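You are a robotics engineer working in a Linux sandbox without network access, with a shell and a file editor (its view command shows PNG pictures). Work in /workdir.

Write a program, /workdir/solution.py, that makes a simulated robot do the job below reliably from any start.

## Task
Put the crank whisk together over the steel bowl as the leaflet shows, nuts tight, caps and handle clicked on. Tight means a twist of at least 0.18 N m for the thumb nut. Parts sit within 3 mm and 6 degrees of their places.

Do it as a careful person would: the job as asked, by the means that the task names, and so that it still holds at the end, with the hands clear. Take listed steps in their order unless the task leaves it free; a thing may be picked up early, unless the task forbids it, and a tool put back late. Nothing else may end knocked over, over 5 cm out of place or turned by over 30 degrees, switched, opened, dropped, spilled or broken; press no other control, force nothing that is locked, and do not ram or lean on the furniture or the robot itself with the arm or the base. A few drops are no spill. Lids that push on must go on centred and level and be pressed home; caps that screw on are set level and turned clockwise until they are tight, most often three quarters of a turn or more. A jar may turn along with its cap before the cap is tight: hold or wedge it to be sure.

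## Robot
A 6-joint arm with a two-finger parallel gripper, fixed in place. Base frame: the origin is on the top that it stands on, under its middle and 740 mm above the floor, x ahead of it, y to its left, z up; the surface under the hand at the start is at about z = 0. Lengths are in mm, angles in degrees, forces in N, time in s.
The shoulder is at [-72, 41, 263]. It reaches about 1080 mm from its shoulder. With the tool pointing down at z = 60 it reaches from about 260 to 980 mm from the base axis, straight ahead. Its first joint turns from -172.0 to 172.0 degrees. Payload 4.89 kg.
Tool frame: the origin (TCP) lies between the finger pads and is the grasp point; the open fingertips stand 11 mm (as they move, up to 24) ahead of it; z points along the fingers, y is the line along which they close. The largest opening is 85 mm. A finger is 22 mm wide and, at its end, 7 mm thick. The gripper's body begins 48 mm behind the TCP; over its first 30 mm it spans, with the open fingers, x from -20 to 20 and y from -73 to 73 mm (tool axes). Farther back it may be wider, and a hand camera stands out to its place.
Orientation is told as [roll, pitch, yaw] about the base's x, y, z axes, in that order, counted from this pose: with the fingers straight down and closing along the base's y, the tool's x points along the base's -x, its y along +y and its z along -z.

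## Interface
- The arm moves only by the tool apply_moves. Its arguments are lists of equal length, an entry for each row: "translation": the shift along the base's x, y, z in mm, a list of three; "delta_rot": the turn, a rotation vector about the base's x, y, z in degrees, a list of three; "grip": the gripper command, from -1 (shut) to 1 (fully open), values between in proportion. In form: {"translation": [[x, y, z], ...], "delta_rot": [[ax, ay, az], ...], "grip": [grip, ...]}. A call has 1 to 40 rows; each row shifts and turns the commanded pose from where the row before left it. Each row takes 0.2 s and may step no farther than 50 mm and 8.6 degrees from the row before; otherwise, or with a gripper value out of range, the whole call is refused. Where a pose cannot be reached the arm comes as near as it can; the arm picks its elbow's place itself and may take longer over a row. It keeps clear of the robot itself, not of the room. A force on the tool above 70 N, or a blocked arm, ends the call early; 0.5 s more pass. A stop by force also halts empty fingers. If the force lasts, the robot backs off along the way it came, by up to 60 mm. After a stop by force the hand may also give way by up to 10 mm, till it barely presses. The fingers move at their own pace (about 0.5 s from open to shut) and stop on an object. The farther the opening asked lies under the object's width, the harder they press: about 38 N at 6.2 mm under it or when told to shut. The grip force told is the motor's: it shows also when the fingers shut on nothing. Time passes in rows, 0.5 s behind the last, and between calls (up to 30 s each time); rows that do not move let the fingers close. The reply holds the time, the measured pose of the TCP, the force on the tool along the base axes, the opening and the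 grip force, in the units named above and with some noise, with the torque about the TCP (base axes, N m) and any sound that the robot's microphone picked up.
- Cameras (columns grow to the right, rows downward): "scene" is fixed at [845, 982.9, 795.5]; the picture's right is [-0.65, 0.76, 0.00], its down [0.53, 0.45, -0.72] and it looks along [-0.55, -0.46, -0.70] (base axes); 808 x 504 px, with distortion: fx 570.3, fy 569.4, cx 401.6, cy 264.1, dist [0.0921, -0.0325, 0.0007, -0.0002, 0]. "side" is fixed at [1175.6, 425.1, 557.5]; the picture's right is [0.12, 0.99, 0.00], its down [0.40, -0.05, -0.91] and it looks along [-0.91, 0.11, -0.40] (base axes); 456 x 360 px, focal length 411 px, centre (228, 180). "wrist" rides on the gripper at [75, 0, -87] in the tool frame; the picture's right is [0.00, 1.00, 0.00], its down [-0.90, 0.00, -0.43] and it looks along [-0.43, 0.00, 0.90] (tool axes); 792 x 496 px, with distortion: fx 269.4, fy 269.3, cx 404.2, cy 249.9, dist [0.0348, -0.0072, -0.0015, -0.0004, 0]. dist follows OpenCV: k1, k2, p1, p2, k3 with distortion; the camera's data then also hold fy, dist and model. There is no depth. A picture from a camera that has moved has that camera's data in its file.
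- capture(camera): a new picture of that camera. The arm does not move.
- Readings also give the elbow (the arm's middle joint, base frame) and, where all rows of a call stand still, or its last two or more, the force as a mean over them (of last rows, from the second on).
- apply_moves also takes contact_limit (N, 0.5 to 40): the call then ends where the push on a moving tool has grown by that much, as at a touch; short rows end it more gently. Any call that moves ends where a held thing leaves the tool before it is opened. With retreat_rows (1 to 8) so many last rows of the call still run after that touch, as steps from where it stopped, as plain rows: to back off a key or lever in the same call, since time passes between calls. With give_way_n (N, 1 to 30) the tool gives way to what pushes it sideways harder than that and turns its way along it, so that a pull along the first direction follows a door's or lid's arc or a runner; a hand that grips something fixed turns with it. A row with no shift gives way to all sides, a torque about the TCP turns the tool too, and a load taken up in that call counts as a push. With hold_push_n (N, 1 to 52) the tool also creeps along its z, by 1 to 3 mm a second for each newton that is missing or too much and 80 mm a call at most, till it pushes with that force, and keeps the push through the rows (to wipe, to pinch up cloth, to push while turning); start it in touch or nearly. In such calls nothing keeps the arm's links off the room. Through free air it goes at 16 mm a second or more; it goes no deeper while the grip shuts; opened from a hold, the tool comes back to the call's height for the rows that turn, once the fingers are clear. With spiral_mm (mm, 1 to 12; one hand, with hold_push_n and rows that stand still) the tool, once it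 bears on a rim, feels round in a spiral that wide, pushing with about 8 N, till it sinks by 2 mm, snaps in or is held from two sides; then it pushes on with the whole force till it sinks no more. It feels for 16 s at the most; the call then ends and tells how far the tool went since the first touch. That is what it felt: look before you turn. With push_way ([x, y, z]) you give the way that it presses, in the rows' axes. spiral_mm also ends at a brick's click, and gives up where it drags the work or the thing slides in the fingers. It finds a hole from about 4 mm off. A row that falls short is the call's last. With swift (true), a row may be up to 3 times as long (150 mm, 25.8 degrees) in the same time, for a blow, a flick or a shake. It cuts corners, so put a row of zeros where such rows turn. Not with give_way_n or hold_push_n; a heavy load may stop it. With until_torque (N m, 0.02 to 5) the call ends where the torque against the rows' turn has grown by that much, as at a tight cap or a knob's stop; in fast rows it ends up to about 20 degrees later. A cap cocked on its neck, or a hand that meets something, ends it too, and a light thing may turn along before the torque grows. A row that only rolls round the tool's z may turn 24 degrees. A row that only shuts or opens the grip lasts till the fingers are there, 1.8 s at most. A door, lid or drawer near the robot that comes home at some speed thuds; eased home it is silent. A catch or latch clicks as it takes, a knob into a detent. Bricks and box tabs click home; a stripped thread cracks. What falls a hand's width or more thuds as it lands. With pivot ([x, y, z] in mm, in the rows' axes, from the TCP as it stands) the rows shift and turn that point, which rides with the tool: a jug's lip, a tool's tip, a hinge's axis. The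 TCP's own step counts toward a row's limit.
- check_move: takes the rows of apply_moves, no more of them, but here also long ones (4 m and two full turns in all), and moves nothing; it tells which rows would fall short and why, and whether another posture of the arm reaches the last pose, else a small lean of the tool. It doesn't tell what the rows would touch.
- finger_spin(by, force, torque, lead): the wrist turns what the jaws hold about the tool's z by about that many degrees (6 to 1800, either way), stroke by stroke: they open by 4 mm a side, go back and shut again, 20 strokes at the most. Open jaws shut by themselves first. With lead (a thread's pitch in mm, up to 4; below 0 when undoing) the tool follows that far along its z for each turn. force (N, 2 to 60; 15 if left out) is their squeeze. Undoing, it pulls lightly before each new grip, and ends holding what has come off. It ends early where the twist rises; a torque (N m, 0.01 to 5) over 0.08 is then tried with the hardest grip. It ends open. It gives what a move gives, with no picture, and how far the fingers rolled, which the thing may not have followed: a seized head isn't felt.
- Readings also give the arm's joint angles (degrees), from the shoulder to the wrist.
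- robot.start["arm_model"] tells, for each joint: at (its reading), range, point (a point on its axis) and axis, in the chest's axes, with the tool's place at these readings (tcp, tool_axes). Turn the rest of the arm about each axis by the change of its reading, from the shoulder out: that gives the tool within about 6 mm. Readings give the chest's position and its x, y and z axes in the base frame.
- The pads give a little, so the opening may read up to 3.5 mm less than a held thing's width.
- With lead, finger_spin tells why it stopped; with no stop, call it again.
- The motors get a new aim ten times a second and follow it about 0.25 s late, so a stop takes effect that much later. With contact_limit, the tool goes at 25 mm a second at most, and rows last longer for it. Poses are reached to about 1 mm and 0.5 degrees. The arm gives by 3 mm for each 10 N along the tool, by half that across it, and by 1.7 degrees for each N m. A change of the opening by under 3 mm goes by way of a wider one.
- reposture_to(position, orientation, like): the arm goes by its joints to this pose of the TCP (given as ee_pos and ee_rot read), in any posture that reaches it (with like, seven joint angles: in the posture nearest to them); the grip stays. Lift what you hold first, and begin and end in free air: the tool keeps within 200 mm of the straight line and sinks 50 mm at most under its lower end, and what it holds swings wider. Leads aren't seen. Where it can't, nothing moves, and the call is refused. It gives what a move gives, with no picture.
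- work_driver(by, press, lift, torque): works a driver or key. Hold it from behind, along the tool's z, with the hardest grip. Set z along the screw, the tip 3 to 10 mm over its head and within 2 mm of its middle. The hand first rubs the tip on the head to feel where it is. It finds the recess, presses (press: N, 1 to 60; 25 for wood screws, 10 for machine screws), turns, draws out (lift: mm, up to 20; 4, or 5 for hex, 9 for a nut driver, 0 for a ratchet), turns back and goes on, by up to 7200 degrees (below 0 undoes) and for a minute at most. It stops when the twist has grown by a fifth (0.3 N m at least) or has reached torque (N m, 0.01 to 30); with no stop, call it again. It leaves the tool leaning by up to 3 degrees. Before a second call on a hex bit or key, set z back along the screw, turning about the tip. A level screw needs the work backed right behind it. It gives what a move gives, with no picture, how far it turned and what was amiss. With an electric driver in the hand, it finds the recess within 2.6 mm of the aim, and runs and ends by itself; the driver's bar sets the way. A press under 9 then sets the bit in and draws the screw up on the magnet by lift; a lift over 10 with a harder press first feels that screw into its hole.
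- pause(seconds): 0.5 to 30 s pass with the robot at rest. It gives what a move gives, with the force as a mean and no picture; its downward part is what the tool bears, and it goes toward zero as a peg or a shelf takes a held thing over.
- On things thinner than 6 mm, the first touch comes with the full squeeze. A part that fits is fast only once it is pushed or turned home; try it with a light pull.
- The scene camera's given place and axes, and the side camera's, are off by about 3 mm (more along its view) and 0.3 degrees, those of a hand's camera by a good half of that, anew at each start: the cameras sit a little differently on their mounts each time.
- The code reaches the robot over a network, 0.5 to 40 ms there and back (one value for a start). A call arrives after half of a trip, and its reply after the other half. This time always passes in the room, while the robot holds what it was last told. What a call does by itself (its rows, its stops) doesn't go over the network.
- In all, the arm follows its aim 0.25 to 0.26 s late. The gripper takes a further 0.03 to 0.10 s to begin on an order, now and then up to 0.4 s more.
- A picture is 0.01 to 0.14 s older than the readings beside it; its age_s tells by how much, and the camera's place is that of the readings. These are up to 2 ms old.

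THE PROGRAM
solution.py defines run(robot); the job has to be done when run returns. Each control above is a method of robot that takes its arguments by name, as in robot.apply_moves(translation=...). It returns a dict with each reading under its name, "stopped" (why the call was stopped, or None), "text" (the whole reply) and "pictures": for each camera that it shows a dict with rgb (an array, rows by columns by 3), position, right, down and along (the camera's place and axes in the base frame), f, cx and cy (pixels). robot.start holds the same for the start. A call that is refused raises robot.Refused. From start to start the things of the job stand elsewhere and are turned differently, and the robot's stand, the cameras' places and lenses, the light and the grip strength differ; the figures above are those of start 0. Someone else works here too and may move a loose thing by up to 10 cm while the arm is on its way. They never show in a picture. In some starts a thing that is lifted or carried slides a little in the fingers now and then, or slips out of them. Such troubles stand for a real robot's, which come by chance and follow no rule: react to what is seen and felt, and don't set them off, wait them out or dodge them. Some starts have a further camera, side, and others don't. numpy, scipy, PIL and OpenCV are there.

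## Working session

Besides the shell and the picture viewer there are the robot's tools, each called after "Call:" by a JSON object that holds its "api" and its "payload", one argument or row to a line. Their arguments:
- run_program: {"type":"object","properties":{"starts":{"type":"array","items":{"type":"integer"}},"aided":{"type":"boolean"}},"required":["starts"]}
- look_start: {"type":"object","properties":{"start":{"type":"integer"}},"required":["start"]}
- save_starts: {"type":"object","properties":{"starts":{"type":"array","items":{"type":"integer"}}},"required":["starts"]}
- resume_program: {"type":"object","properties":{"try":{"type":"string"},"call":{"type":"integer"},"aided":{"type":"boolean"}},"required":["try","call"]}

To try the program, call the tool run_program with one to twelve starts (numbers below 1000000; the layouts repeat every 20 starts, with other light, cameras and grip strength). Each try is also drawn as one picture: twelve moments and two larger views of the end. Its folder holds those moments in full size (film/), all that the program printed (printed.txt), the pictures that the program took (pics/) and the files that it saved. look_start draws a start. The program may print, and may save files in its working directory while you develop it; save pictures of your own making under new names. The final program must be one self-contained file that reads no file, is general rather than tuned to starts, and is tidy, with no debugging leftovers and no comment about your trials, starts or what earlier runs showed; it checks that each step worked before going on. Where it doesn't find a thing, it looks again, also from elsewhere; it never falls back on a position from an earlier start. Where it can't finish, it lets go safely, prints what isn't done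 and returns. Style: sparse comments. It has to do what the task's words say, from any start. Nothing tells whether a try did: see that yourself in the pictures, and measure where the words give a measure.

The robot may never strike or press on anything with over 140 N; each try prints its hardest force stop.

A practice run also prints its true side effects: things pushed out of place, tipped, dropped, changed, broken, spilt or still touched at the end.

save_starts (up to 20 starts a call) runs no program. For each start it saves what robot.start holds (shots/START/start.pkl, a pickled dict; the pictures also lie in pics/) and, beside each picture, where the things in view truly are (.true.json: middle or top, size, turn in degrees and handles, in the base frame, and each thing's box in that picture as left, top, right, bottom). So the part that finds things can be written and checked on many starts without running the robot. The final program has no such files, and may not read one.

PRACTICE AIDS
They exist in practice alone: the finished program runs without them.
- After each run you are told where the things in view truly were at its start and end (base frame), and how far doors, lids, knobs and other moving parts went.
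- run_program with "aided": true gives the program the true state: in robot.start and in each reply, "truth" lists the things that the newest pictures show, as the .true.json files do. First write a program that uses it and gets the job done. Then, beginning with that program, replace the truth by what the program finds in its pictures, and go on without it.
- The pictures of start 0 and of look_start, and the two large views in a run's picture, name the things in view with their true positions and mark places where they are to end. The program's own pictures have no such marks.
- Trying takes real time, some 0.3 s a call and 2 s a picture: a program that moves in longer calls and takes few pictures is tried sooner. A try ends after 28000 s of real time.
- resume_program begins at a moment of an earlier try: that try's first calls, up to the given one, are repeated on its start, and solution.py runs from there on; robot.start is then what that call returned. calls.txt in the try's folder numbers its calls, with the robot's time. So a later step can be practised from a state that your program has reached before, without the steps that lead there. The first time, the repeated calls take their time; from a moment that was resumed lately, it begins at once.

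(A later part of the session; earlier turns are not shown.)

```bash
cd /workdir && sed -n 560,1090p solution.py
```

```text
def table_tint(views, middle):
    """The table's colour as this camera renders it."""
    points = middle + sheet_of((-300, 300), (-300, 300), 0, 13)
    seen = np.vstack([sample(tints(view.rgb), view.project(points[view.shows(points)])) for view in views])
    warmth = seen[:, 0] - seen[:, 1]
    return np.median(seen[warmth >= np.percentile(warmth, 45)], axis=0) * np.float32([1, 1, 0])


def label_colours(view, tint):
    """Gives each pixel of the view a colour name, judged against the table's colour and brightness."""
    a, b, light = (tints(view.rgb) - tint).transpose(2, 0, 1)
    wood = (np.abs(a) < 0.055) & (np.abs(b + 0.01) < 0.09)

    def spread(image):
        small = cv2.resize(image.astype(np.float32), None, fx=0.125, fy=0.125, interpolation=cv2.INTER_AREA)
        return cv2.GaussianBlur(small, (0, 0), 4) + 0.02 * cv2.GaussianBlur(small, (0, 0), 25)

    shade = light - cv2.resize((spread(light * wood) + 1e-5 * np.median(light)) / (spread(wood) + 1e-5), light.shape[::-1])
    tests = {BLUE: (b > 0.48) & (a < -0.25), TEAL: a < -0.45, RED: (a > 0.6) & (b > -0.12), ORANGE: a > 0.32, YELLOW: b < -0.42,
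             DARK: (shade < -0.5) & (b > 0.06), PALE: (b > 0.09) & (a < -0.04), BEECH: (a > 0.065) & (b < -0.06), WOOD: wood}
    view.labels = np.select(list(tests.values()), list(tests), OTHER).astype(np.uint8)
    height, width = light.shape
    pixels = np.dstack(np.meshgrid(np.arange(1.5, width, 4), np.arange(1.5, height, 4)))
    hand = hidden_by(view.hand, view.camera.p + 400 * view.rays(pixels), view.camera.p).astype(np.uint8)
    view.labels[cv2.resize(cv2.dilate(hand, np.ones((3, 3))), (width, height)) > 0] = UNSEEN
    return view


def sheet_of(x, y, z, gap):
    return np.array([[u, v, z] for u in np.linspace(*x, int(np.ptp(x) / gap) + 2) for v in np.linspace(*y, int(np.ptp(y) / gap) + 2)])


def frame_of(x, y, z):
    points = sheet_of((-x, x), (-y, y), z, 30)
    return points[(np.abs(points[:, :2]) > [x - 1, y - 1]).any(1)]


def hoops(*sizes):
    return np.vstack([radius * circle(int(np.clip(radius, 3, 16))) + z * Z for radius, z in sizes])


def spins(step, period=360):
    return [upright(ZERO, yaw) for yaw in np.arange(0, period, step)]


LYING, NOSED = 85, 129
TILTS = {"spacer": (0, 90), "nut": (0, 90, 180), "gear": (0, 90, 127, 180), "cap": (0, 90, 180), "handle": (0, 85, 180),
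         "blue cap": (0, 90, 180), "funnel": (0, 69, 180), "crank": (0, 117)}
HOLLOW, BORED = ("ring", "bowl", "bridge"), ("cap", "handle", "blue cap")


def whisk_height(tilt):
    """How high the flange of a whisk is whose wires, or else whose spindle, rest on the table."""
    return 22.0 if tilt > 105 else 81.5 * np.cos(np.radians(tilt)) + 17.5


def whisk_rests(*tilts):
    return [along(whisk_height(tilt) * Z, turn(tilt * heading(yaw)) @ Z) for tilt, step in tilts for yaw in range(0, 360, step)]


def resting(kind, tilt, yaw, roll=0.0):
    """A part on the level with its middle over the origin, rolled round its own axis and tilted toward yaw."""
    pose = Pose(ZERO, turn(yaw * Z) @ turn(tilt * Y) @ turn(roll * Z))
    points = pose.out(skin_of(kind))
    return pose.shifted((whisk_height(tilt) if kind == "whisk" else -points[:, 2].min()) * Z - flat(points.mean(0)))


@functools.lru_cache(maxsize=None)
def tumbles(kind):
    """The ways in which a part may come to rest after a fall."""
    if kind not in TILTS:
        return [*LOOKS[kind].rests, *(whisk_rests((NOSED, 12)) if kind == "whisk" else [])]
    if kind == "crank":
        return [resting(kind, tilt, yaw, roll) for tilt, roll in ((0, 0), (117, 90), (117, -90)) for yaw in range(0, 360, 15)]
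    return [resting(kind, tilt, yaw) for tilt in TILTS[kind] for yaw in (range(0, 360, 24) if tilt % 180 else [0])]


def leanings(thing):
    """The ways in which a broad part may rest with one side propped up."""
    tilts = [(0, 0), *itertools.product((4, 8, 13, 19, 26), range(0, 360, 30))]
    return [resting(thing.kind, tilt, yaw, thing.pose.yaw - yaw) for tilt, yaw in tilts]


class Looks:
    """A thing's colours, points in it that show them, points round it that do not, and the ways it may rest."""

    def __init__(self, colours, inner, outer, rests=(Pose(),), stride=1):
        self.colours = tuple(float(colours.get(label, 0)) for label in range(OTHER + 1))
        self.inner, self.outer, self.rests, self.stride = np.vstack(inner), np.vstack(outer), rests, stride


GREY, BLACK, PRINT = {PALE: 1, DARK: 1}, {DARK: 1, PALE: 0.3}, {label: 1 for label in range(TEAL, OTHER + 1)}
LOOKS = {
    "stand": Looks({TEAL: 1}, [frame_of(147, 62, 18)], [frame_of(166, 81, 18)], spins(3, 180), 2),
    "rack": Looks({BEECH: 1}, [frame_of(117, 27, 108), frame_of(117, 33, 6)], [frame_of(135, 44, 108), frame_of(135, 51, 6)],
                  spins(4, 180), 2),
    "bowl": Looks(GREY, [hoops((92, 102), (50, 102), (60, 30))], [hoops((108, 102), (115, 102), (95, 0))], stride=2),
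    "bridge": Looks({PALE: 1}, [frame_of(140, 24, 12), sheet_of((-15, 15), (38, 78), 12, 18)],
                    [frame_of(157, 39, 12), sheet_of((-42, 42), (-8, 8), 6, 90), sheet_of((-30, 30), (55, 75), 12, 70)],
                    spins(4), 2),
    "leaflet": Looks(PRINT, [SHEET.out(frame_of(204, 70, 0) + 76 * Y)], [SHEET.out(frame_of(222, 70, 0) + 76 * Y)[[*range(6), *range(-6, 0)]],
                                                                         np.outer(np.linspace(-200, 200, 15), X) - 10 * Y],
                     [upright(ZERO, side + yaw) for side in range(0, 360, 90) for yaw in (-4, -2, 0, 2, 4)], 2),
    "funnel": Looks({ORANGE: 1, RED: 0.7}, [hoops((23, 60), (22, 54), (12, 42))], [hoops((36, 60), (36, 54))], [Pose(84 * Z)]),
    "ring": Looks({RED: 1}, [hoops((50, 6))], [hoops((34, 6), (66, 6))]),
    "crank": Looks({RED: 1}, [hoops((22, 6)), [[0, 0, 24]], sheet_of((16, 52), (-3, 3), 42, 8)],
                   [hoops((37, 6)), sheet_of((36, 56), (-14, 14), 42, 30)], spins(10)),
    "whisk": Looks({PALE: 1, DARK: 0.8}, [hoops((21, 2), (10, -8), (3, -60), (6, -78)), np.outer([*range(8, 30, 5), *range(-50, -15, 3)], Z)],
                   [radius * circle(8) + z * Z for radius, z in ((26, 32), (38, 0), (26, -36), (30, -76))],
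                   [upright(112 * Z), *whisk_rests((LYING, 9), (80, 12), (55, 24), (18, 45))]),
    "spacer": Looks(BLACK, [hoops((7, 6), (7, 18), (7, 36))], [hoops((18, 18), (18, 36))]),
    "nut": Looks({PALE: 1, DARK: 0.5}, [hoops((11, 12), (10, 6))], [hoops((21, 12))]),
    "gear": Looks({YELLOW: 1}, [hoops((10, 6), (7, 12))], [hoops((21, 6))]),
    "cap": Looks(BLACK, [hoops((4.5, 6), (4.5, 12))], [hoops((14, 12))]),
    "handle": Looks({BEECH: 1}, [hoops((7, 6), (7, 18), (7, 30))], [hoops((18, 18), (18, 30))]),
    "blue cap": Looks({BLUE: 1}, [hoops((6, 6), (6, 12))], [hoops((17, 12))]),
}


def likeness(thing, views, solids):
    """The share of a thing's inner points that show its colours, or None if it is out of sight."""
    looks = LOOKS[thing.kind]
    points = thing.pose.out(looks.inner)
    pixels = [view.project(points[view.shows(points, solids)]).round().astype(int) for view in views]
    shown = np.concatenate([view.labels[uv[:, 1], uv[:, 0]] for view, uv in zip(views, pixels)])
    shown = shown[shown != UNSEEN]
    return np.mean(np.array(looks.colours)[shown] > 0) if len(shown) >= 0.4 * len(points) else None


def bore_shown(kind, pose, views, solids):
    """For a part with a blind bore: how plainly the views show a dark spot on its bottom and none on its top, from -1 to 1."""
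    votes = []
    for view, (z, face) in itertools.product(views, ((0, -1), (skin_of(kind)[:, 2].max() - 1, 1))):
        end = pose.out(z * Z)
        if face * unit(view.camera.p - end) @ pose.axis > 0.3 and view.shows(end + face * pose.axis, solids):
            centres = z * Z + np.vstack([ZERO, 1.3 * circle(6)])[:, None]
            inner, outer = (np.log(sample(view.rgb, view.project(pose.out(centres + r * circle(10)))).mean(-1) + 6) for r in (1, 5.2))
            depth = (np.percentile(outer, 15, axis=1) - inner.mean(1)).max()
            votes.append(-face * np.clip(depth / 0.1 - 1, -1, 1))
    return np.mean(votes) if votes else 0.0


def apart(thing, obstacles):
    """Whether a thing can be where it seems to be, with these obstacles round it."""
    points = thing.pose.out(LOOKS[thing.kind].inner)
    if thing.kind == "whisk" and thing.pose.tilt > 8 and (obstacles.gap(points) < -4 or points[:, 2].min() < 1):
        return False
    return obstacles.gap(points.mean(0)[None]) > 0.5


def silhouette(view, solids):
    mask = np.zeros(view.labels.shape, np.uint8)
    for solid in solids:
        points = solid.skin(max(solid.half[:2].max() / 2, 5))
        points = points[view.camera.into(points)[:, 2] > 20]
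        if len(points) > 2:
            cv2.fillConvexPoly(mask, cv2.convexHull(view.project(points).round().astype(np.int32)), 1)
    return cv2.dilate(mask, np.ones((5, 5))) > 0


class Search:
    """Gathers the colours of several views on level slices of the space over a rectangle of the table."""
    PITCH, LAYER, MARGIN = 3.0, 6, 96

    def __init__(self, views, frame, half, known=()):
        self.views, self.labels = views, [view.labels.copy() for view in views]
        self.size = 8 * np.ceil(np.array(half) / self.PITCH / 4).astype(int)
        self.frame = frame @ Pose(np.r_[-(self.size - 1) / 2 * self.PITCH, 0])
        self.known, self.slices, self.sums = [], {}, {}
        for view, labels in zip(views, self.labels):
            labels[silhouette(view, [MOUNT_PLATE, BASE_COLUMN]) & (labels != WOOD) & (labels != RED)] = UNSEEN
        for thing in known:
            self.explain(thing)

    def explain(self, thing):
        """Takes the pixels that a known thing accounts for out of the evidence."""
        own = (np.array(LOOKS[thing.kind].colours) > 0) | (np.arange(OTHER + 1) == OTHER)
        for view, labels in zip(self.views, self.labels):
            mask = silhouette(view, thing.solids)
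            labels[mask] *= ~own[labels[mask]]
        self.known.append(thing)
        self.sums = {}

    def evidence(self, colours, layer):
        """For each cell of a slice: the least and the most that the views leave for the share of these colours."""
        if layer not in self.slices:
            x, y = np.meshgrid(*[np.arange(1.5, count, 4) * self.PITCH for count in self.size])
            points = self.frame.out(np.dstack([x, y, np.full(x.shape, layer * self.LAYER)]))
            self.slices[layer] = [np.float32([*view.project(points).transpose(2, 0, 1), view.focal[0] / norm(points - view.camera.p)])
                                  for view in self.views]
        if (colours, layer) not in self.sums:
            tables = np.pad(np.float32([colours, np.arange(OTHER + 1) > 0]), ((0, 0), (0, 255 - OTHER)))
            total = np.zeros((2, *self.size[::-1]), np.float32)
            for coarse, labels in zip(self.slices[layer], self.labels):
                u, v, weight = (cv2.resize(layer_map, tuple(self.size)) for layer_map in coarse)
                shown = cv2.remap(labels, u, v, cv2.INTER_NEAREST)
                total += [weight * cv2.LUT(shown, table) for table in tables]
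            self.sums[colours, layer] = [np.pad((total[0] + 0.08 * doubt) / (total[1] + 0.08), self.MARGIN, constant_values=doubt)
                                         for doubt in (0.0, 0.5)]
        return self.sums[colours, layer]

    def mean(self, looks, points, which):
        cells = np.rint(points[points[:, 2] > -3] / [self.PITCH, self.PITCH, self.LAYER]).astype(int) + [self.MARGIN, self.MARGIN, 0]
        return sum(self.evidence(looks.colours, k)[which][j:j + self.size[1]:looks.stride, i:i + self.size[0]:looks.stride]
                   for i, j, k in cells) / len(cells)

    def candidates(self, kind, rests, most, least=0.13):
        """The places that look most like this kind of thing, best first."""
        looks, self.sums = LOOKS[kind], {}
        scores = np.array([np.int16(1000 * (self.mean(looks, rest.out(looks.inner), 0) - self.mean(looks, rest.out(looks.outer), 1)))
                           for rest in rests])
        taken, found = Obstacles([solid for thing in self.known for solid in thing.cover]), []
        reach = int(max(norm(looks.inner[:, :2]).max(), 15) / self.PITCH / looks.stride) + 1
        for _ in range(8 * most):
            k, j, i = np.unravel_index(scores.argmax(), scores.shape)
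            if scores[k, j, i] < 1000 * least or len(found) == most:
                break
            thing = Thing(kind, self.frame @ rests[k].shifted(self.PITCH * looks.stride * np.array([i, j, 0])), scores[k, j, i] / 1000)
            if apart(thing, taken):
                found.append(thing)
            similar = [kind in TILTS or rest.axis @ rests[k].axis > 0.85 for rest in rests]
            scores[similar, max(j - reach, 0):j + reach + 1, max(i - reach, 0):i + reach + 1] = 0
        return found

    def wood(self, layer):
        share = self.evidence(tuple(float(label == WOOD) for label in range(OTHER + 1)), layer)[0]
        return share[self.MARGIN:-self.MARGIN, self.MARGIN:-self.MARGIN]

    def doubtful(self):
        """Places that are not seen to be bare table."""
        cells = np.argwhere(cv2.blur(self.wood(1), (3, 3))[12:-12, 12:-12] < 0.5)[:, ::-1] + 12
        cells = np.unique(cells // 8, axis=0) * 8 + 3.5
        return self.frame.out(np.c_[cells * self.PITCH, np.full(len(cells), 10)])

    def table(self):
        """The middle and the half sizes of the table top; narrow patches of its colour beyond its edges do not count."""
        wood = self.wood(0)
        mask = cv2.morphologyEx((wood > 0.55).astype(np.uint8), cv2.MORPH_OPEN, np.ones((9, 9)))
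        _, patches, stats, _ = cv2.connectedComponentsWithStats(cv2.dilate(mask, np.ones((51, 51))))
        cells = np.argwhere(mask & (patches == 1 + stats[1:, cv2.CC_STAT_AREA].argmax()))[:, ::-1]
        for way in turn(cv2.minAreaRect(np.float32(cells))[2] * Z).T[:2, :2]:
            counts, edges = np.histogram(np.argwhere(wood > 0.35)[:, ::-1] @ way, np.arange(-927, 928, 9))
            broad = edges[:-1][counts > 0.2 * counts.max()]
            cells = cells[(cells @ way > broad[0] - 9) & (cells @ way < broad[-1] + 18)]
        middle, size, angle = cv2.minAreaRect(np.float32(cells * self.PITCH))
        return self.frame @ upright([*middle, 0], angle), np.array(size) / 2


# ---------------------------------------------------------------- the arm

SHOULDER = np.array([60.0, 0.0, 263.0])
UPPER_ARM, FOREARM, WRIST_ASIDE, WRIST_AHEAD, HAND_LENGTH = 425.0, 392.0, 134.0, 100.0, 242.0
JOINT_RANGE = np.array([[-168, 168], [-90, 110], [12, 161], [-60, 268], [18, 162], [-171, 171]])
MOUNT_PLATE = box((-115, 160), (-215, 135), (0, 100))
BASE_COLUMN = rod(78, 100, 335, SHOULDER[0])
POLE = rod(29, 100, 1200, -85, -170)
ELBOW_LID = 38 * circle(6)


def leeway(q):
    return np.minimum(q - JOINT_RANGE[:, 0], JOINT_RANGE[:, 1] - q).min()


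def posture(tool, slack=0.0):
    """The joint angles for a pose of the tool, elbow up, or None if it is out of range."""
    wrist = tool.p - HAND_LENGTH * tool.axis - SHOULDER
    if np.hypot(*wrist[:2]) < WRIST_ASIDE + 15:
        return None
    swing = bearing(wrist) - np.degrees(np.arcsin(WRIST_ASIDE / np.hypot(*wrist[:2])))
    out, left = heading(swing), heading(swing + 90)
    ahead = unit(cross(tool.axis, left))
    x, z = (wrist - WRIST_AHEAD * ahead) @ np.c_[out, Z]
    bend = np.arccos(np.clip((x * x + z * z - UPPER_ARM ** 2 - FOREARM ** 2) / (2 * UPPER_ARM * FOREARM), -1, 1))
    lift = np.arctan2(x, z) - np.arctan2(FOREARM * np.sin(bend), UPPER_ARM + FOREARM * np.cos(bend))
    q = np.degrees([np.radians(swing), lift, bend, lift + bend - np.arctan2(-ahead[2], ahead @ out), np.arccos(tool.axis @ left),
                    np.arctan2(tool.R[:, 0] @ cross(ahead, tool.axis), -tool.R[:, 0] @ ahead)])
    return q if leeway(q) >= -slack else None


def skeleton(q):
    """The tool's pose at these joint angles, and balls (x, y, z, radius) along the upper arm, forearm and wrist."""
    out, left = heading(q[0]), heading(q[0] + 90)
    pitch = q[1] + q[2] - q[3]
    upper, fore, ahead, down = (out * np.sin(a) + Z * np.cos(a) for a in np.radians([q[1], q[1] + q[2], pitch + 90, pitch + 180]))
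    elbow = SHOULDER + UPPER_ARM * upper
    end = elbow + FOREARM * fore
    wrist = end + WRIST_ASIDE * left + WRIST_AHEAD * ahead
    axis = left * np.cos(np.radians(q[4])) + down * np.sin(np.radians(q[4]))
    x = turn(q[5] * axis) @ -ahead

    def balls(a, b, count, radius):
        return np.append(a, radius) + np.outer(np.arange(count) / (count - 1), np.append(b - a, 0))

    lid = np.c_[elbow + 187 * left + ELBOW_LID @ [out, Z, left], np.full(len(ELBOW_LID), 22)]
    return (Pose(wrist + HAND_LENGTH * axis, np.c_[x, cross(axis, x), axis]),
            np.vstack([balls(SHOULDER + 138 * left, elbow + 138 * left, 9, 58), balls(elbow + 60 * left, elbow + 105 * left, 3, 57), lid]),
            balls(elbow + 7 * left, end + 7 * left, 10, 50),
            np.vstack([balls(end - 10 * left, end + WRIST_ASIDE * left, 4, 50), balls(wrist - 115 * ahead, wrist, 4, 48),
                       balls(wrist - 20 * axis, wrist + 90 * axis, 4, 46)]))


def line(a, b, gap=15.0):
    count = int(max(norm(b.p - a.p) / gap, norm(turn_vector(b.R @ a.R.T)) / 8)) + 1
    return [a.toward(b, (i + 1) / count) for i in range(count)]


class Arm:
    """Turns poses into rows and keeps track of the commanded pose."""

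    def __init__(self, robot):
        self.robot, self.reply = robot, robot.start
        self.aim, self.opening, self.heard = self.tool, self.width, ""
        self.held, self.span, self.lost = None, 0.0, None

    @property
    def tool(self):
        return Pose(self.reply["ee_pos"], Rotation.from_euler("xyz", self.reply["ee_rot"], degrees=True).as_matrix() @ DOWN)

    pose = tool

    @property
    def width(self):
        return float(np.clip(self.reply["grip_width"], 0, 85))

    def rows(self, poses):
        """The rows through these poses, rounded as the robot takes them, and where they end."""
        shifts, turns, at = [], [], self.aim
        for pose in poses:
            shifts.append((pose.p - at.p).round(1))
            turns.append(turn_vector(pose.R @ at.R.T).round(2))
            at = at.nudged(np.r_[shifts[-1], turns[-1]])
        grip = float(np.clip(self.opening / 42.5 - 1, -1, 1))
        return dict(translation=np.array(shifts).tolist(), delta_rot=np.array(turns).tolist(), grip=[grip] * len(poses)), at

    def take(self, reply, aim=None):
        self.reply = reply
        self.heard += reply["text"]
        self.aim = self.tool if aim is None or reply["stopped"] or norm(aim.p - self.tool.p) > 12 else aim
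        if self.held is not None and (self.width < 0.6 or "left the tool" in (reply["stopped"] or "")):
            self.lost = self.let_go(None)
            raise Trouble(f"the {self.lost.kind} slipped out of the fingers")
        if self.held is not None and self.width < self.span - 12:
            thing, self.span = self.held, self.width
            thing.pose, thing.fell = thing.pose.shifted(min(self.tool.p[2] - 14 - thing.skin[:, 2].max(), 0) * Z), True
            raise Trouble(f"the {thing.kind} slid down and hangs by its top")
        return reply

    def let_go(self, host):
        thing, self.held = self.held, None
        thing.hand_over(host)
        return thing

    def send(self, poses, **options):
        rows, end = self.rows(poses)
        return self.take(self.robot.apply_moves(**rows, **options), None if "hold_push_n" in options else end)

    def reaches(self, poses):
        picks = np.unique(np.linspace(0, len(poses) - 1, 40).round().astype(int))
        try:
            verdict = self.robot.check_move(**self.rows([poses[i] for i in picks])[0])
            return not verdict.get("would fall short")
        except self.robot.Refused:
            return True

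    def follow(self, poses, step, **options):
        """Goes through the poses, easing in and out, at step mm a row (one number, or one for each pose)."""
        steps, poses = np.broadcast_to(step, len(poses)), [self.aim, *poses]
        marks = np.cumsum([0] + [max(norm(b.p - a.p) / step, norm(turn_vector(b.R @ a.R.T)) / np.clip(step / 3, 2, 8), 1e-6)
                                 for a, b, step in zip(poses, poses[1:], steps)])
        ramp = 2 if steps.max() > 6 else 0
        count = int(np.ceil(marks[-1])) + ramp
        pace = np.minimum(np.minimum(np.arange(count) + 0.5, count - np.arange(count) - 0.5) / max(ramp, 0.5), 1)
        places = np.minimum(np.interp(np.cumsum(pace) / pace.sum() * marks[-1], marks, np.arange(len(poses))), len(poses) - 1.000001)
        rows = [poses[int(place)].toward(poses[int(place) + 1], place % 1) for place in places]
        for first in range(0, count, 40):
            batch = rows[first:first + 40]
            stopped = self.send(batch, **options)["stopped"]
            if stopped or norm(self.tool.p - batch[-1].p) > 12 or angle_between(self.tool.axis, batch[-1].axis) > 3:
                raise Trouble(f"the arm stopped on its way ({stopped or 'it fell short'})")

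    def feel(self, goal, limit, step=4.0):
        """Goes straight to a pose unless something is in the way; tells whether it got there."""
        return not self.send(line(self.aim, goal, step)[:40], contact_limit=limit)["stopped"] and norm(self.tool.p - goal.p) < 5

    def settle(self, goal, within=0.5):
        """Corrects the pose till the measured one is over the goal, or the tool bears on something."""
        for attempt in range(10):
            error = self.tool.p - goal.p
            there = norm(error[:2]) < within and abs(error[2]) < 2 * within + 0.3 and norm(turn_vector(self.tool.R @ goal.R.T)) < 0.4
            if there or norm(np.array(self.reply["force"])) > 7:
                return
            drift = self.tool.p - self.aim.p
            self.aim = Pose(self.aim.p + np.where(np.abs(drift) > 1.3, 0.8, 0.35) * drift, self.tool.R)
            if not self.feel(goal.shifted(0.2 * heading(137 * attempt)), 10, 3):
                return

    def grip(self, opening):
        self.opening = opening
        return self.send([self.aim])

    def press(self, force, rows=5, **options):
        return self.send([self.aim] * rows, hold_push_n=force, push_way=[0, 0, -1], **options)

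    def ease(self):
        """Takes the push off the tool."""
        self.follow([self.aim.shifted(0.2 * np.clip(self.reply["force"][2], 0.5, 30) * Z)], 2)
        self.aim = self.tool


# ---------------------------------------------------------------- keeping clear

def with_margin(gap, margin):
    """A gap less its margin, most of which may be given up where there is no other way."""
    return max(gap - margin, gap / margin - 0.25) if gap > 0 else gap - margin


class Clearance:
    """Tells how far the arm, the hand and its load stay from the table, the robot and the given solids."""
    BODY, POST = Obstacles([BASE_COLUMN, POLE]), Obstacles([POLE])

    def __init__(self, solids, width, load=None):
        self.obstacles = Obstacles([MOUNT_PLATE, *solids])
        self.fingers, self.hand = hand_skin(round(width))
        self.load = load

    def of_hand(self, tool):
        fingers, hand = tool.out(self.fingers), tool.out(self.hand)
        if fingers[:, 2].min() < 0.7:
            return -1.0
        gap = min(self.obstacles.gap(fingers) - 1, with_margin(self.obstacles.gap(hand), 4), hand[:, 2].min() - 4)
        if self.load is not None:
            load = tool.out(self.load)
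            gap = min(gap, self.obstacles.gap(load) - 2, load[:, 2].min() - 2)
        return gap

    def of_arm(self, q):
        tool, upper, fore, wrist = skeleton(q)
        balls = np.vstack([upper[2:], fore, wrist])
        hand = np.vstack([tool.out(self.hand[::5]), *([] if self.load is None else [tool.out(self.load[::5])])])
        outer = np.vstack([np.c_[hand, np.zeros(len(hand))], wrist])
        inner = np.vstack([upper[:9], fore[:5]])
        own = (norm(outer[:, None, :3] - inner[:, :3]) - outer[:, None, 3] - inner[:, 3]).min()
        return min(with_margin(self.obstacles.gap(balls[:, :3], balls[:, 3]), 8), (balls[:, 2] - balls[:, 3]).min() - 8, own,
                   self.BODY.gap(outer[:, :3], outer[:, 3]), self.POST.gap(balls[3:, :3], balls[3:, 3]))

    def strain(self, poses):
        """How tight a short way is; infinite where it is blocked or out of reach."""
        total, last = 0.0, None
        for tool in poses:
            q = posture(tool)
            if q is None or (last is not None and np.abs(q - last).max() > 45):
                return np.inf
            gap, last = min(self.of_hand(tool), self.of_arm(q)), q
            if gap < 0:
                return np.inf
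            total += 12 / (gap + 1) + 4 / (leeway(q) + 3)
        return total / len(poses)

    def gap(self, tool):
        q = posture(tool, 30)
        return -99.0 if q is None else min(self.of_hand(tool), self.of_arm(q), 10 * leeway(q))

    def lowest(self, tool):
        return min(tool.out(points)[:, 2].min() for points in (self.fingers, self.hand, self.load) if points is not None)


class Lattice:
    """Poses round the joints' straight way from start to goal: shifted to the sides, and to several heights."""
    ASIDE, LEVELS = np.arange(-200, 201, 50.0), np.array([40, 70, 105, 140, 175, 210, 250, 290, 340, 400])

    def __init__(self, clearance, start, goal):
        first, last = posture(start, np.inf), posture(goal, np.inf)
        count = int(np.abs((last - first) * [2, 2, 1.5, 1, 1, 0.7]).max() / 7) + 2
        self.clearance, self.spine = clearance, [start, *(skeleton(q)[0] for q in np.linspace(first, last, count + 1)[1:-1]), goal]
        lows = np.array([clearance.lowest(tool) for tool in self.spine])
        self.levels = np.unique([*self.LEVELS[np.abs(self.LEVELS[:, None] - lows[[0, -1]]).min(1) > 12], *lows[[0, -1]]])
        chord = flat(goal.p - start.p)
        aside = unit(cross(Z, chord) if norm(chord) > 60 else flat(goal.p - SHOULDER))
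        ground = np.array([tool.p - low * Z for tool, low in zip(self.spine, lows)])[:, None] + self.ASIDE[:, None] * aside
        self.places = ground[:, :, None] + self.levels[:, None] * Z
        self.nodes = np.arange(self.places[..., 0].size).reshape(self.places.shape[:3])
        self.ends = [self.nodes[i, len(self.ASIDE) // 2, np.searchsorted(self.levels, lows[i])] for i in (0, -1)]

    def pose(self, node):
        index = np.unravel_index(node, self.nodes.shape)
        return Pose(self.places[index], self.spine[index[0]].R)

    def links(self):
        """The nodes at both ends of each link, and its length, in which turning counts too."""
        padded = np.pad(self.nodes, 1, constant_values=-1)
        pairs = np.hstack([[self.nodes.ravel(), np.roll(padded, shift, (0, 1, 2))[1:-1, 1:-1, 1:-1].ravel()]
                           for shift in itertools.product((0, -1), (-1, 0, 1), (-1, 0, 1)) if any(shift)])
        a, b = pairs[:, pairs[1] >= 0]
        turned_by = np.cumsum([0] + [norm(turn_vector(u.R @ v.R.T)) for u, v in zip(self.spine, self.spine[1:])])
        spots = np.c_[self.places.reshape(-1, 3), np.repeat(3 * turned_by, self.nodes[0].size)]
        return a, b, norm(spots[b] - spots[a]) + 1

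    def way(self, tolls):
        """The cheapest clear way with the gap before each of its poses, or None; gaps are worked out only where needed."""
        (a, b, lengths), (start, goal) = self.links(), self.ends
        gaps = np.full(self.nodes.size, np.nan)
        gaps[start] = self.clearance.gap(self.pose(start))
        least, guesses, narrows = min(gaps[start] - 0.5, 0), np.full(self.nodes.size, 99.0), np.full(len(a), np.nan)

        def price(gap):
            return np.where(gap < least, np.inf, (np.maximum(25 - gap, 0) / 5) ** 3)

        for _ in range(200):
            gap = np.where(np.isnan(gaps), guesses, gaps)
            rates = tolls.ravel() + price(gap)
            weights = lengths * (1 + (rates[a] + rates[b]) / 2 + price(np.nan_to_num(narrows, nan=99.0)))
            cost, before = dijkstra(sparse.csr_matrix((weights, (a, b)), 2 * gaps.shape), indices=start, return_predecessors=True)
            if cost[goal] == np.inf:
                return None
            path = [goal]
            while path[0] != start:
                path.insert(0, before[path[0]])
            fresh = [node for node in path if np.isnan(gaps[node])]
            for node in fresh:
                gaps[node] = self.clearance.gap(self.pose(node))
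                if gaps[node] < 20 and self.clearance.of_hand(self.pose(node)) <= gaps[node]:
                    below = slice(node - node % len(self.levels), node)
                    guesses[below] = np.minimum(guesses[below], max(gaps[node], 1))
            if fresh:
                continue
            used = [np.flatnonzero((a == u) & (b == v))[0] for u, v in zip(path, path[1:])]
            unsure = [i for i in used if np.isnan(narrows[i]) and gaps[a[i]] + gaps[b[i]] < lengths[i] + 10]
            for i in unsure:
                narrows[i] = min(map(self.clearance.gap, line(self.pose(a[i]), self.pose(b[i]), 10)))
            if all(narrows[i] > min(gaps[a[i]], gaps[b[i]], 25) - 3 and narrows[i] >= least for i in unsure):
                return [self.pose(node) for node in path[1:]], np.fmin(np.minimum(gaps[a], gaps[b]), narrows)[used]
```

```bash
cd /workdir && sed -n 1090,1490p solution.py
```

```text
                return [self.pose(node) for node in path[1:]], np.fmin(np.minimum(gaps[a], gaps[b]), narrows)[used]
        return None


# ---------------------------------------------------------------- knowing the table

LARGE = ("stand", "rack", "bowl", "bridge", "leaflet")
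VIVID = ("funnel", "crank", "blue cap", "gear")
STOCK = [*LARGE, "funnel", "ring", "crank", "blue cap", "handle", *2 * ["gear", "whisk", "spacer", "nut", "cap"]]


class Scene:
    """Where the things are, and the looking that keeps this true."""

    def __init__(self, robot, arm):
        self.robot, self.arm = robot, arm
        self.lens = View(robot.start["pictures"]["wrist"], arm.tool, 85.0)
        self.mount = self.lens.mount = arm.tool.inverse() @ self.lens.fixed
        self.things, self.walls, self.unknown, self.reserved = [], [], [], []
        self.tint, self.table, self.half = None, None, None
        self.misses, self.fallen = [], set()  # parts that were not where they were taken to be; kinds that may have tumbled

    @property
    def held(self):
        return self.arm.held

    def all(self, kind):
        return [thing for thing in self.things if thing.kind == kind]

    def solids(self, *without):
        return self.walls + self.unknown + [solid for thing in self.things if thing not in (self.held, *without) for solid in thing.solids]

    def cover(self, *without):
        return [MOUNT_PLATE, *[solid for thing in self.things if thing not in without for solid in thing.cover]]

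    def picture(self):
        reply = self.robot.capture(camera="wrist")
        view = View(reply["pictures"]["wrist"], self.arm.tool, self.arm.width, self.mount)
        return view if self.tint is None else label_colours(view, self.tint)

    def tolls(self, lattice):
        """What passing each node costs: an empty hand keeps high, a load low and over bare table."""
        if self.held is None:
            return np.broadcast_to(np.maximum(165 - lattice.levels, 0) / 50, lattice.nodes.shape)
        offsets = np.array([tool.R @ self.held.seat.p for tool in lattice.spine])
        ground = flat(lattice.places[:, :, 0] + offsets[:, None]).reshape(-1, 3) + 8 * Z
        deep = [MOUNT_PLATE, *(rod(100, 0, 99).moved(bowl.pose) for bowl in self.all("bowl") if bowl is not self.held)]
        risky = (Obstacles(deep).distances(ground).min(0) < 25) | (np.abs(self.table.into(ground)[:, :2]) > self.half - 70).any(1)
        crowded = Obstacles(self.solids()).distances(ground).min(0) < 25
        return (8 * risky + 1.5 * crowded).reshape(len(offsets), -1, 1) + np.abs(lattice.levels - 40) / 60

    def way(self, clearance, start, goal):
        lattice = Lattice(clearance, start, goal)
        return lattice.way(self.tolls(lattice))

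    def detour(self, clearance, start, goal):
        """A way by a roomy stop that lies out beside the goal or the start, or None."""
        for end, swing in itertools.product((goal, start), (-20, 20)):
            out = turn(swing * Z) @ flat(end.p - SHOULDER)
            stop = Pose(flat(SHOULDER) + 520 * unit(out) + 320 * Z, turn(swing * Z) @ end.R)
            last = clearance.gap(goal) > 0 and clearance.strain([stop]) < 1 and self.way(clearance, stop, goal)
            first = last and self.way(clearance, start, stop)
            if first:
                return first[0] + last[0], np.r_[first[1], last[1]]
        return None

    def travel(self, goal, opening=None):
        """Takes the hand to a pose, slowly where it is tight; tells whether there was a way."""
        arm, solids = self.arm, self.solids()
        if posture(goal) is None:
            return False
        if opening is not None and (opening < arm.opening or Clearance(solids, opening).of_hand(arm.aim) > 4):
            arm.opening = opening
        clearance = (Clearance(solids, arm.opening) if self.held is None else
                     Clearance(solids, arm.width, self.held.seat.out(skin_of(self.held.kind))))
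        ways = (plan(clearance, arm.aim, goal) for plan in (self.way, self.detour))
        way = next((way for way in ways if way and arm.reaches(way[0])), None)
        if way is None:
            return False
        try:
            arm.follow(way[0], np.clip(1.8 * way[1], 7, 36 if self.held is None else 26))
        finally:
            if "on something outside" in (arm.reply["stopped"] or ""):
                self.walls = [Solid(wall.pose, wall.half + 25, False) for wall in self.walls]
        if opening not in (None, arm.opening):
            arm.grip(opening)
        return True

    def view_from(self, tool):
        """A list with the picture from this pose, empty if the hand does not get there."""
        try:
            return [self.picture()] if self.travel(tool, 85) else []
        except Trouble:
            return []

    def vantage(self, point, yaw, lean, distance):
        tool = tool_pose(ZERO, yaw, lean)
        camera = tool @ self.mount
        return tool.shifted(point - camera.p - distance * (turn(10 * camera.R[:, 0]) @ camera.axis))

    def inspect(self, points, centres, distance, most, own=None, leans=(0, 25)):
        """Pictures that between them show the points, or a good part of their own thing, from near by and from different sides."""
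        options = [self.vantage(centre, yaw, lean, distance) for centre in centres for yaw in range(0, 360, 45) for lean in leans]
        options = [tool for tool in options if posture(tool) is not None]
        cover, sights, worth = self.cover(own), [], []
        for tool in options:
            self.lens.tool = tool
            offset = points - self.lens.camera.p
            sights.append(unit(offset))
            shown = self.lens.shows(points, cover, 25)
            worth.append(shown * np.minimum(distance / norm(offset), 1) ** 2 * (own is None or shown.mean() > 0.2))
        sights, worth, views = np.array(sights), np.array(worth), []
        clearance = Clearance(self.solids(), 85)
        while len(views) < most and worth.any():
            now = posture(self.arm.aim)
            trips = [0 if now is None else np.abs(posture(tool) - now).max() for tool in options]
            best = np.argmax(worth.sum(1) / (1 + np.array(trips) / 600))
            seen = self.view_from(options[best]) if clearance.strain([options[best]]) < 1.2 else []
            if seen:
                views += seen
                worth *= 1 - worth[best] * (0.4 + 0.6 * np.exp(((sights * sights[best]).sum(-1) - 1) / 0.1))
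            worth[best] = 0
        return views

    def overview(self):
        """High pictures round the place that the scene camera looks at."""
        camera = View(self.robot.start["pictures"]["scene"]).camera
        middle = camera.p - camera.axis * camera.p[2] / camera.axis[2]
        offset = flat(middle - SHOULDER)
        over = flat(SHOULDER) + unit(offset) * np.clip(norm(offset), 480, 620) + 420 * Z
        if not self.things:
            self.arm.follow([self.arm.aim.shifted(max(420 - self.arm.aim.p[2], 0) * Z)], 36)
        views = [view for yaw in (-135, -45, 45, 135) for view in self.view_from(tool_pose(over, bearing(offset) + yaw, 5))]
        if not views:
            raise Trouble("no way to a place to look from")
        self.tint = table_tint(views, middle) if self.tint is None else self.tint
        views = [label_colours(view, self.tint) for view in views]
        for name in {"scene", "side"} & set(self.robot.start["pictures"]):
            view = View(self.robot.capture(camera=name)["pictures"][name])
            views.append(label_colours(view, table_tint([view], middle)))
        if self.table is None:
            self.table, self.half = Search(views, Pose(middle), (950, 950)).table()
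        return views

    def raise_walls(self):
        """The room's walls stand at the table's edges behind the leaflet, where a sill juts out, and behind the bowl."""
        for thing in self.all("leaflet") + self.all("bowl"):
            place = self.table.into(thing.pose.p)[:2]
            axis = np.argmin(self.half - np.abs(place)) if not self.walls else 1 - axis
            spans = [(-1500, 1500), (-1500, 1500), (-100, 1500)]
            near = self.half[axis] - 30 if thing.kind == "leaflet" else max(self.half[axis], abs(place[axis]) + 110)
            spans[axis] = sorted(np.sign(place[axis]) * np.array([near, near + 330]))
            self.walls.append(box(*spans).moved(self.table))

    def survey(self):
        views = self.overview()
        self.identify(Search(views, self.table, self.half), LARGE)
        if self.missing(LARGE):
            views += self.inspect_all(views, [])
            self.identify(Search(views, self.table, self.half, self.things), LARGE)
        if self.missing(("stand", "bowl", "bridge")):
            raise Trouble(f"not found: {', '.join(self.missing(LARGE))}")
        self.raise_walls()
        views += self.inspect_all(views, self.things)
        for attempt in range(3):
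            bridge = self.loose("bridge")[0]
            close = self.inspect(bridge.pose.out(frame_of(60, 29, 12)), [bridge.pose.out(12 * Z)], 205, 4)
            if self.refine(bridge, close[-1:], 10) > 0.25:
                break
            self.seek(bridge)
        close = [view for view in close if (likeness(bridge, [view], self.cover(bridge)) or 0) > 0.7]
        self.refine(bridge, close)
        calibrate(self.mount, [view for view in views[::2] + close if view.tool], [bridge, *self.all("stand")])
        for thing in self.things:
            if thing is not bridge:
                self.refine(thing, views + close, 12)
        self.identify(Search(views + close, self.table, self.half, self.things))
        if self.missing():
            self.identify(Search(views + self.inspect_all(views, self.things), self.table, self.half, self.things))

    def inspect_all(self, views, known):
        """Closer pictures of every place that the given views do not show to be bare."""
        points = Search(views, self.table, self.half, known).doubtful()
        points = points[Obstacles([MOUNT_PLATE, *self.solids()]).distances(points).min(0) > 8]
        self.unknown = [box((-1500, 1500), (-1500, 1500), (0, 150))]
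        try:
            return self.inspect(points, np.unique(np.round(points / [130, 130, 10]), axis=0) * [130, 130, 10], 350, 8)
        finally:
            self.unknown = []

    def missing(self, kinds=STOCK):
        return [kind for kind in dict.fromkeys(kinds) if len(self.all(kind)) < STOCK.count(kind)]

    def refine(self, thing, views, search=0.0, doubt=10.0):
        """Fits a thing that rests on the table to the nearest views; returns the share of its outline that is matched."""
        middle = thing.pose.out(LOOKS[thing.kind].inner)
        cover = self.cover(thing)
        views = [view for view in views if view.shows(middle, cover).mean() > 0.3]
        blur = [norm(view.camera.p - thing.pose.p) / view.focal[0] * (1 if view.tool else 3) for view in views]
        views = [views[i] for i in np.argsort(blur)[:5] if blur[i] < min(blur) + 1.2]
        if not views or not len(thing.shape.edges):
            return 0.0
        turns = 60 < thing.pose.tilt < 150 or thing.kind in ("stand", "rack", "bridge", "crank")
        if thing.kind == "whisk" and len(views) > 2:
            pose, matched = self.fit_whisk(thing, views, cover, search)
        else:
            seeds = [thing.pose @ upright(ZERO, yaw) for yaw in ((0, -1.3, 1.3, -2.6, 2.6) if thing.kind == "stand" else (0,))]
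            pose, matched = best_fit(thing.shape, seeds, views, SLIDE_TURN if turns else SLIDE, cover, search, doubt=doubt)
        if thing.kind == "crank" and pose.tilt < 10:
            pose = best_fit(LEVER, [pose @ upright(ZERO, yaw) for yaw in (0, -18, 18)], views, TURN, cover, 10, True)[0]
            pose, matched = fit(thing.shape, pose, views, SLIDE_TURN, cover, doubt=2)
        if matched > 0.25:
            thing.pose = pose
        return matched

    @staticmethod
    def fit_whisk(thing, views, cover, search):
        """A whisk may lean on something; more often it lies flat or hangs in the rack, which is told more exactly."""
        pose, matched = fit(thing.shape, thing.pose, views, np.r_[SHIFT, swings(*thing.pose.R.T[:2])], cover, search)
        if pose.tilt > 70 and pose.p[2] < 36:
            tilt = LYING if pose.tilt < 105 else NOSED
            plain = Pose(flat(pose.p) + whisk_height(tilt) * Z, resting("whisk", tilt, bearing(pose.axis)).R)
        elif pose.tilt < 13 and abs(pose.p[2] - 112) < 8:
            plain = upright(flat(pose.p) + 112 * Z)
        else:
            return pose, matched
        plain, share = fit(thing.shape, plain, views, SLIDE_TURN, cover, 3)
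        return (plain, share) if share > matched - 0.08 else (pose, matched)

    def polish(self, whisk, views):
        """Fits a whisk, and again from poses beside the best one while that helps; returns the share of its outline that is matched."""
        def fitted(seed):
            whisk.pose = seed
            return self.refine(whisk, views, 6) * apart(whisk, Obstacles(self.cover(whisk))), whisk.pose

        matched, pose = self.refine(whisk, views, 8), whisk.pose
        for attempt in range(3):
            steps = np.r_[10 * swings(*pose.R.T[:2]), 9 * slides(pose.axis)]
            other = max((fitted(pose.nudged(step)) for step in np.r_[steps, -steps]), key=lambda item: item[0])
            if other[0] < matched + 0.08:
                break
            matched, pose = other
        whisk.pose = pose
        return matched

    def look_at(self, thing, distance=200):
        """Close pictures of a thing, or of both ends of the stand; from farther off and more aslant where the hand has no room."""
        points, views = thing.shape.edges[::4, 0], []
        parts = [points[(side * points[:, 0] > 40) & (points[:, 2] < 20)] for side in (-1, 1)] if thing.kind == "stand" else [points]
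        for part in map(thing.pose.out, parts):
            seen = []
            for scale, leans in ((1, (0, 25)), (1.4, (0, 25, 45)), (2, (-15, 10, 35, 55))):
                if len(seen) < 2:
                    seen += self.inspect(part, [part.mean(0)], scale * distance, 4 - len(parts) - len(seen), thing, leans)
            views += seen
        return views

    def measure(self, thing, ways, poses=None, shape=None, search=4.0, least=0.3):
        """Fits a thing, from the likeliest of some poses, to close pictures from several sides; tells whether they show it."""
        views, cover, poses = self.look_at(thing), self.cover(thing), poses or [thing.pose]
        if views and thing.kind == "stand":
            rests = [upright(ZERO, thing.pose.yaw + yaw) for yaw in range(-24, 25, 2)]
            found = Search(views, Pose(flat(thing.pose.p)), (230, 230)).candidates("stand", rests, 1)
            poses += [seen.pose @ upright(ZERO, yaw) for seen in found for yaw in (-1.5, -0.75, 0, 0.75, 1.5)]
        pose, matched = best_fit(shape or thing.shape, poses, views, ways, cover, search, True) if views else (None, 0.0)
        if matched > least:
            thing.pose = pose
        return matched > least

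    def examine(self, thing):
        """Finds out how a part lies that may have tumbled; tells whether it is there."""
        def best_of(poses, search):
            fits = [fit(thing.shape, pose, views, SLIDE_TURN, cover, search, thing.kind in HOLLOW) for pose in poses]
            return max(fits, key=lambda item: item[1] + (0.15 * bore_shown(thing.kind, item[0], views, cover) if thing.kind in BORED else 0))

        if thing.kind == "whisk":
            thing.fell = True
            return self.polish(thing, self.look_at(thing)) > 0.28
        views, cover = self.look_at(thing, 240 if thing.kind in HOLLOW else 170), self.cover(thing)
        if not views:
            return False
        core, level = LOOKS[thing.kind].inner.mean(0), self.level_under(thing) * Z
        rests = leanings(thing) if thing.kind in HOLLOW else tumbles(thing.kind)
        poses = [rest.shifted(flat(thing.pose.out(core) - rest.out(core)) + level) for rest in rests]
        pose, matched = best_of(poses, 14 if thing.kind in (*HOLLOW, "handle", "funnel") else 8)
        if thing.kind in BORED and 45 < pose.tilt < 135 and matched > 0.25:
            middle = Pose(pose.out(skin_of(thing.kind)).mean(0))
            views += [view for yaw in (0, 180) for view in self.view_from(self.vantage(middle.p, bearing(pose.axis) + yaw, 25, 170))]
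            pose, matched = best_of([middle @ spin @ middle.inverse() @ pose for spin in spins(180)], 5)
        if len(views) > 1 and (matched < 0.6 or thing.kind in HOLLOW):
            askew, share = fit(thing.shape, pose, views, np.r_[SHIFT, swings(X, Y, Z)], cover, 4, thing.kind in HOLLOW)
            pose, matched = (askew, share) if share > matched + 0.1 else (pose, matched)
        least = 0.18 if thing.kind in VIVID else 0.55 if thing.kind in ("cap", "spacer") else 0.3
        found = matched > least and apart(Thing(thing.kind, pose), Obstacles(cover))
        if found:
            thing.pose, thing.fell = pose, True
        return found

    def level_under(self, thing):
        """The height of the nearest level surface under a part's middle; the bridge may also span the bowl."""
        middle = thing.skin.mean(0)
        props = [solid for other in self.things if other.kind in ("stand", "rack", "bridge") and other is not thing
                 for solid in other.solids if not solid.round]
        props += [bowl.solids[-1] for bowl in self.all("bowl") if thing.kind == "bridge"]
        tops = [solid.pose.p[2] + solid.half[2] for solid in props if Obstacles([solid]).gap(flat(middle)[None] + solid.pose.p[2] * Z) < 2]
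        return max((top for top in tops if top < middle[2]), default=0.0)

    def candidates(self, search, kind, tumbled):
        """Likely places, best first; each tilt of a whisk has its own, as the rack hides more of some than of others."""
        rests = tumbles(kind) if tumbled else LOOKS[kind].rests
        groups = [list(group) for _, group in itertools.groupby(rests, lambda rest: kind == "whisk" and round(rest.tilt))]
        found = [thing for level in (0, 18, 112, 145)[:4 if tumbled else 1] for group in groups
                 for thing in search.candidates(kind, [rest.shifted(level * Z) for rest in group], 3 if tumbled else 4)
                 if not tumbled or abs(self.level_under(thing) - level) < 12]
        return sorted(found, key=lambda thing: -thing.score)

    def best_match(self, search, kind, tumbled):
        """The likeliest thing of a kind, fitted to the pictures, and how sure it is."""
        best, surest = None, 0.0
        for thing in self.candidates(search, kind, tumbled):
            matched = 0.6 if kind == "leaflet" else self.refine(thing, search.views, 12 if kind in LARGE else 6)
            sure = thing.score + (2 * matched - 0.5 if kind == "whisk" else 0.36 + 0.35 * matched if kind in LARGE else matched)
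            sure -= 0.25 * np.clip(sum(miss.kind == kind and norm(miss.pose.p - thing.pose.p) < 12 for miss in self.misses) - 1, 0, 2)
            if not apart(thing, Obstacles(self.cover())):
                continue
            if sure > surest:
                best, surest = thing, sure
            if sure > 1.1:
                return best, surest
        if kind == "whisk" and surest > 0.3:
            surest = best.score + 2 * self.polish(best, search.views) - 0.5
        return best, surest

    def identify(self, search, kinds=STOCK, thorough=False):
        """Adds the missing things that the search shows, the plainest first; a whisk must also bear a close look."""
        known = list(self.things)
        for bar, anyhow in ((1.1, False), (0.75, False), (0.7, True))[:2 + thorough]:
            for kind in self.missing(kinds):
                for attempt in range(3):
                    tumbled = anyhow or kind in self.fallen
                    thing, sure = self.best_match(search, kind, tumbled) if self.missing([kind]) else (None, 0)
                    if sure < bar:
                        break
                    self.things.append(thing)
                    search.explain(thing)
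                    if tumbled and kind in (*TILTS, *HOLLOW, "whisk") and not self.examine(thing):
                        self.things.remove(thing)
        for whisk in self.all("whisk"):
            close = [] if whisk in known or whisk.fell else self.look_at(whisk)
            if close and self.polish(whisk, close) < 0.28:
                self.things.remove(whisk)
                self.misses.append(whisk)
        self.fallen &= set(self.missing())

    def forget_moved(self, views, middle, span):
        """Drops the loose parts near a place that the views no longer show there."""
        near = [thing for thing in self.things if thing.host is None and thing.kind not in ("leaflet", "stand", "rack")
                and norm(flat(thing.pose.p - middle)) < span]
        shares = [likeness(thing, views, self.cover(thing)) for thing in near]
        gone = [thing for thing, share in zip(near, shares) if share is not None and share < 0.35]
        for thing in gone:
            self.forget(thing)

    def forget(self, thing):
        self.things.remove(thing)
        if thing.fell or any(miss.kind == thing.kind for miss in self.misses):
            self.fallen.add(thing.kind)

    def seek(self, thing):
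        """Looks round its last place for a part that is not there any more."""
        known = list(self.things)
        self.forget(thing)
        self.misses.append(thing)
        middle, span = flat(thing.pose.p) + 10 * Z, 150 + norm(LOOKS[thing.kind].inner[:, :2]).max()
        views = self.inspect(middle + sheet_of((-span, span), (-span, span), 0, 40), middle + 70 * circle(4), 330, 3)
        if views:
            self.forget_moved(views, middle, span)
            gone = [other.kind for other in known if other not in self.things]
            self.identify(Search(views, Pose(flat(middle)), (span + 50, span + 50), self.things), gone, True)

    def loose(self, kind):
        """The parts of this kind that are not built in yet; looks all over the table if none is known."""
        for attempt in range(3):
            found = [thing for thing in self.all(kind) if thing.host is None]
            if found:
                return found
            if attempt < 2:
                views = self.overview()
                self.forget_moved(views, self.table.p, np.inf)
                views += self.inspect_all(views, self.things)
                search = Search(views, self.table, self.half, self.things)
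                self.identify(search)
                self.identify(search, [kind], True)
        raise Missing(f"the {kind} is not to be found")


# ---------------------------------------------------------------- choosing grasps

HOVER, POISE, MAKESHIFT = 65.0, 24.0, 12.0
# A grip gives the tool in the part's axes; one that costs MAKESHIFT or more is only good for moving the part aside.
Grip = collections.namedtuple("Grip", "tool width opening cost")
```

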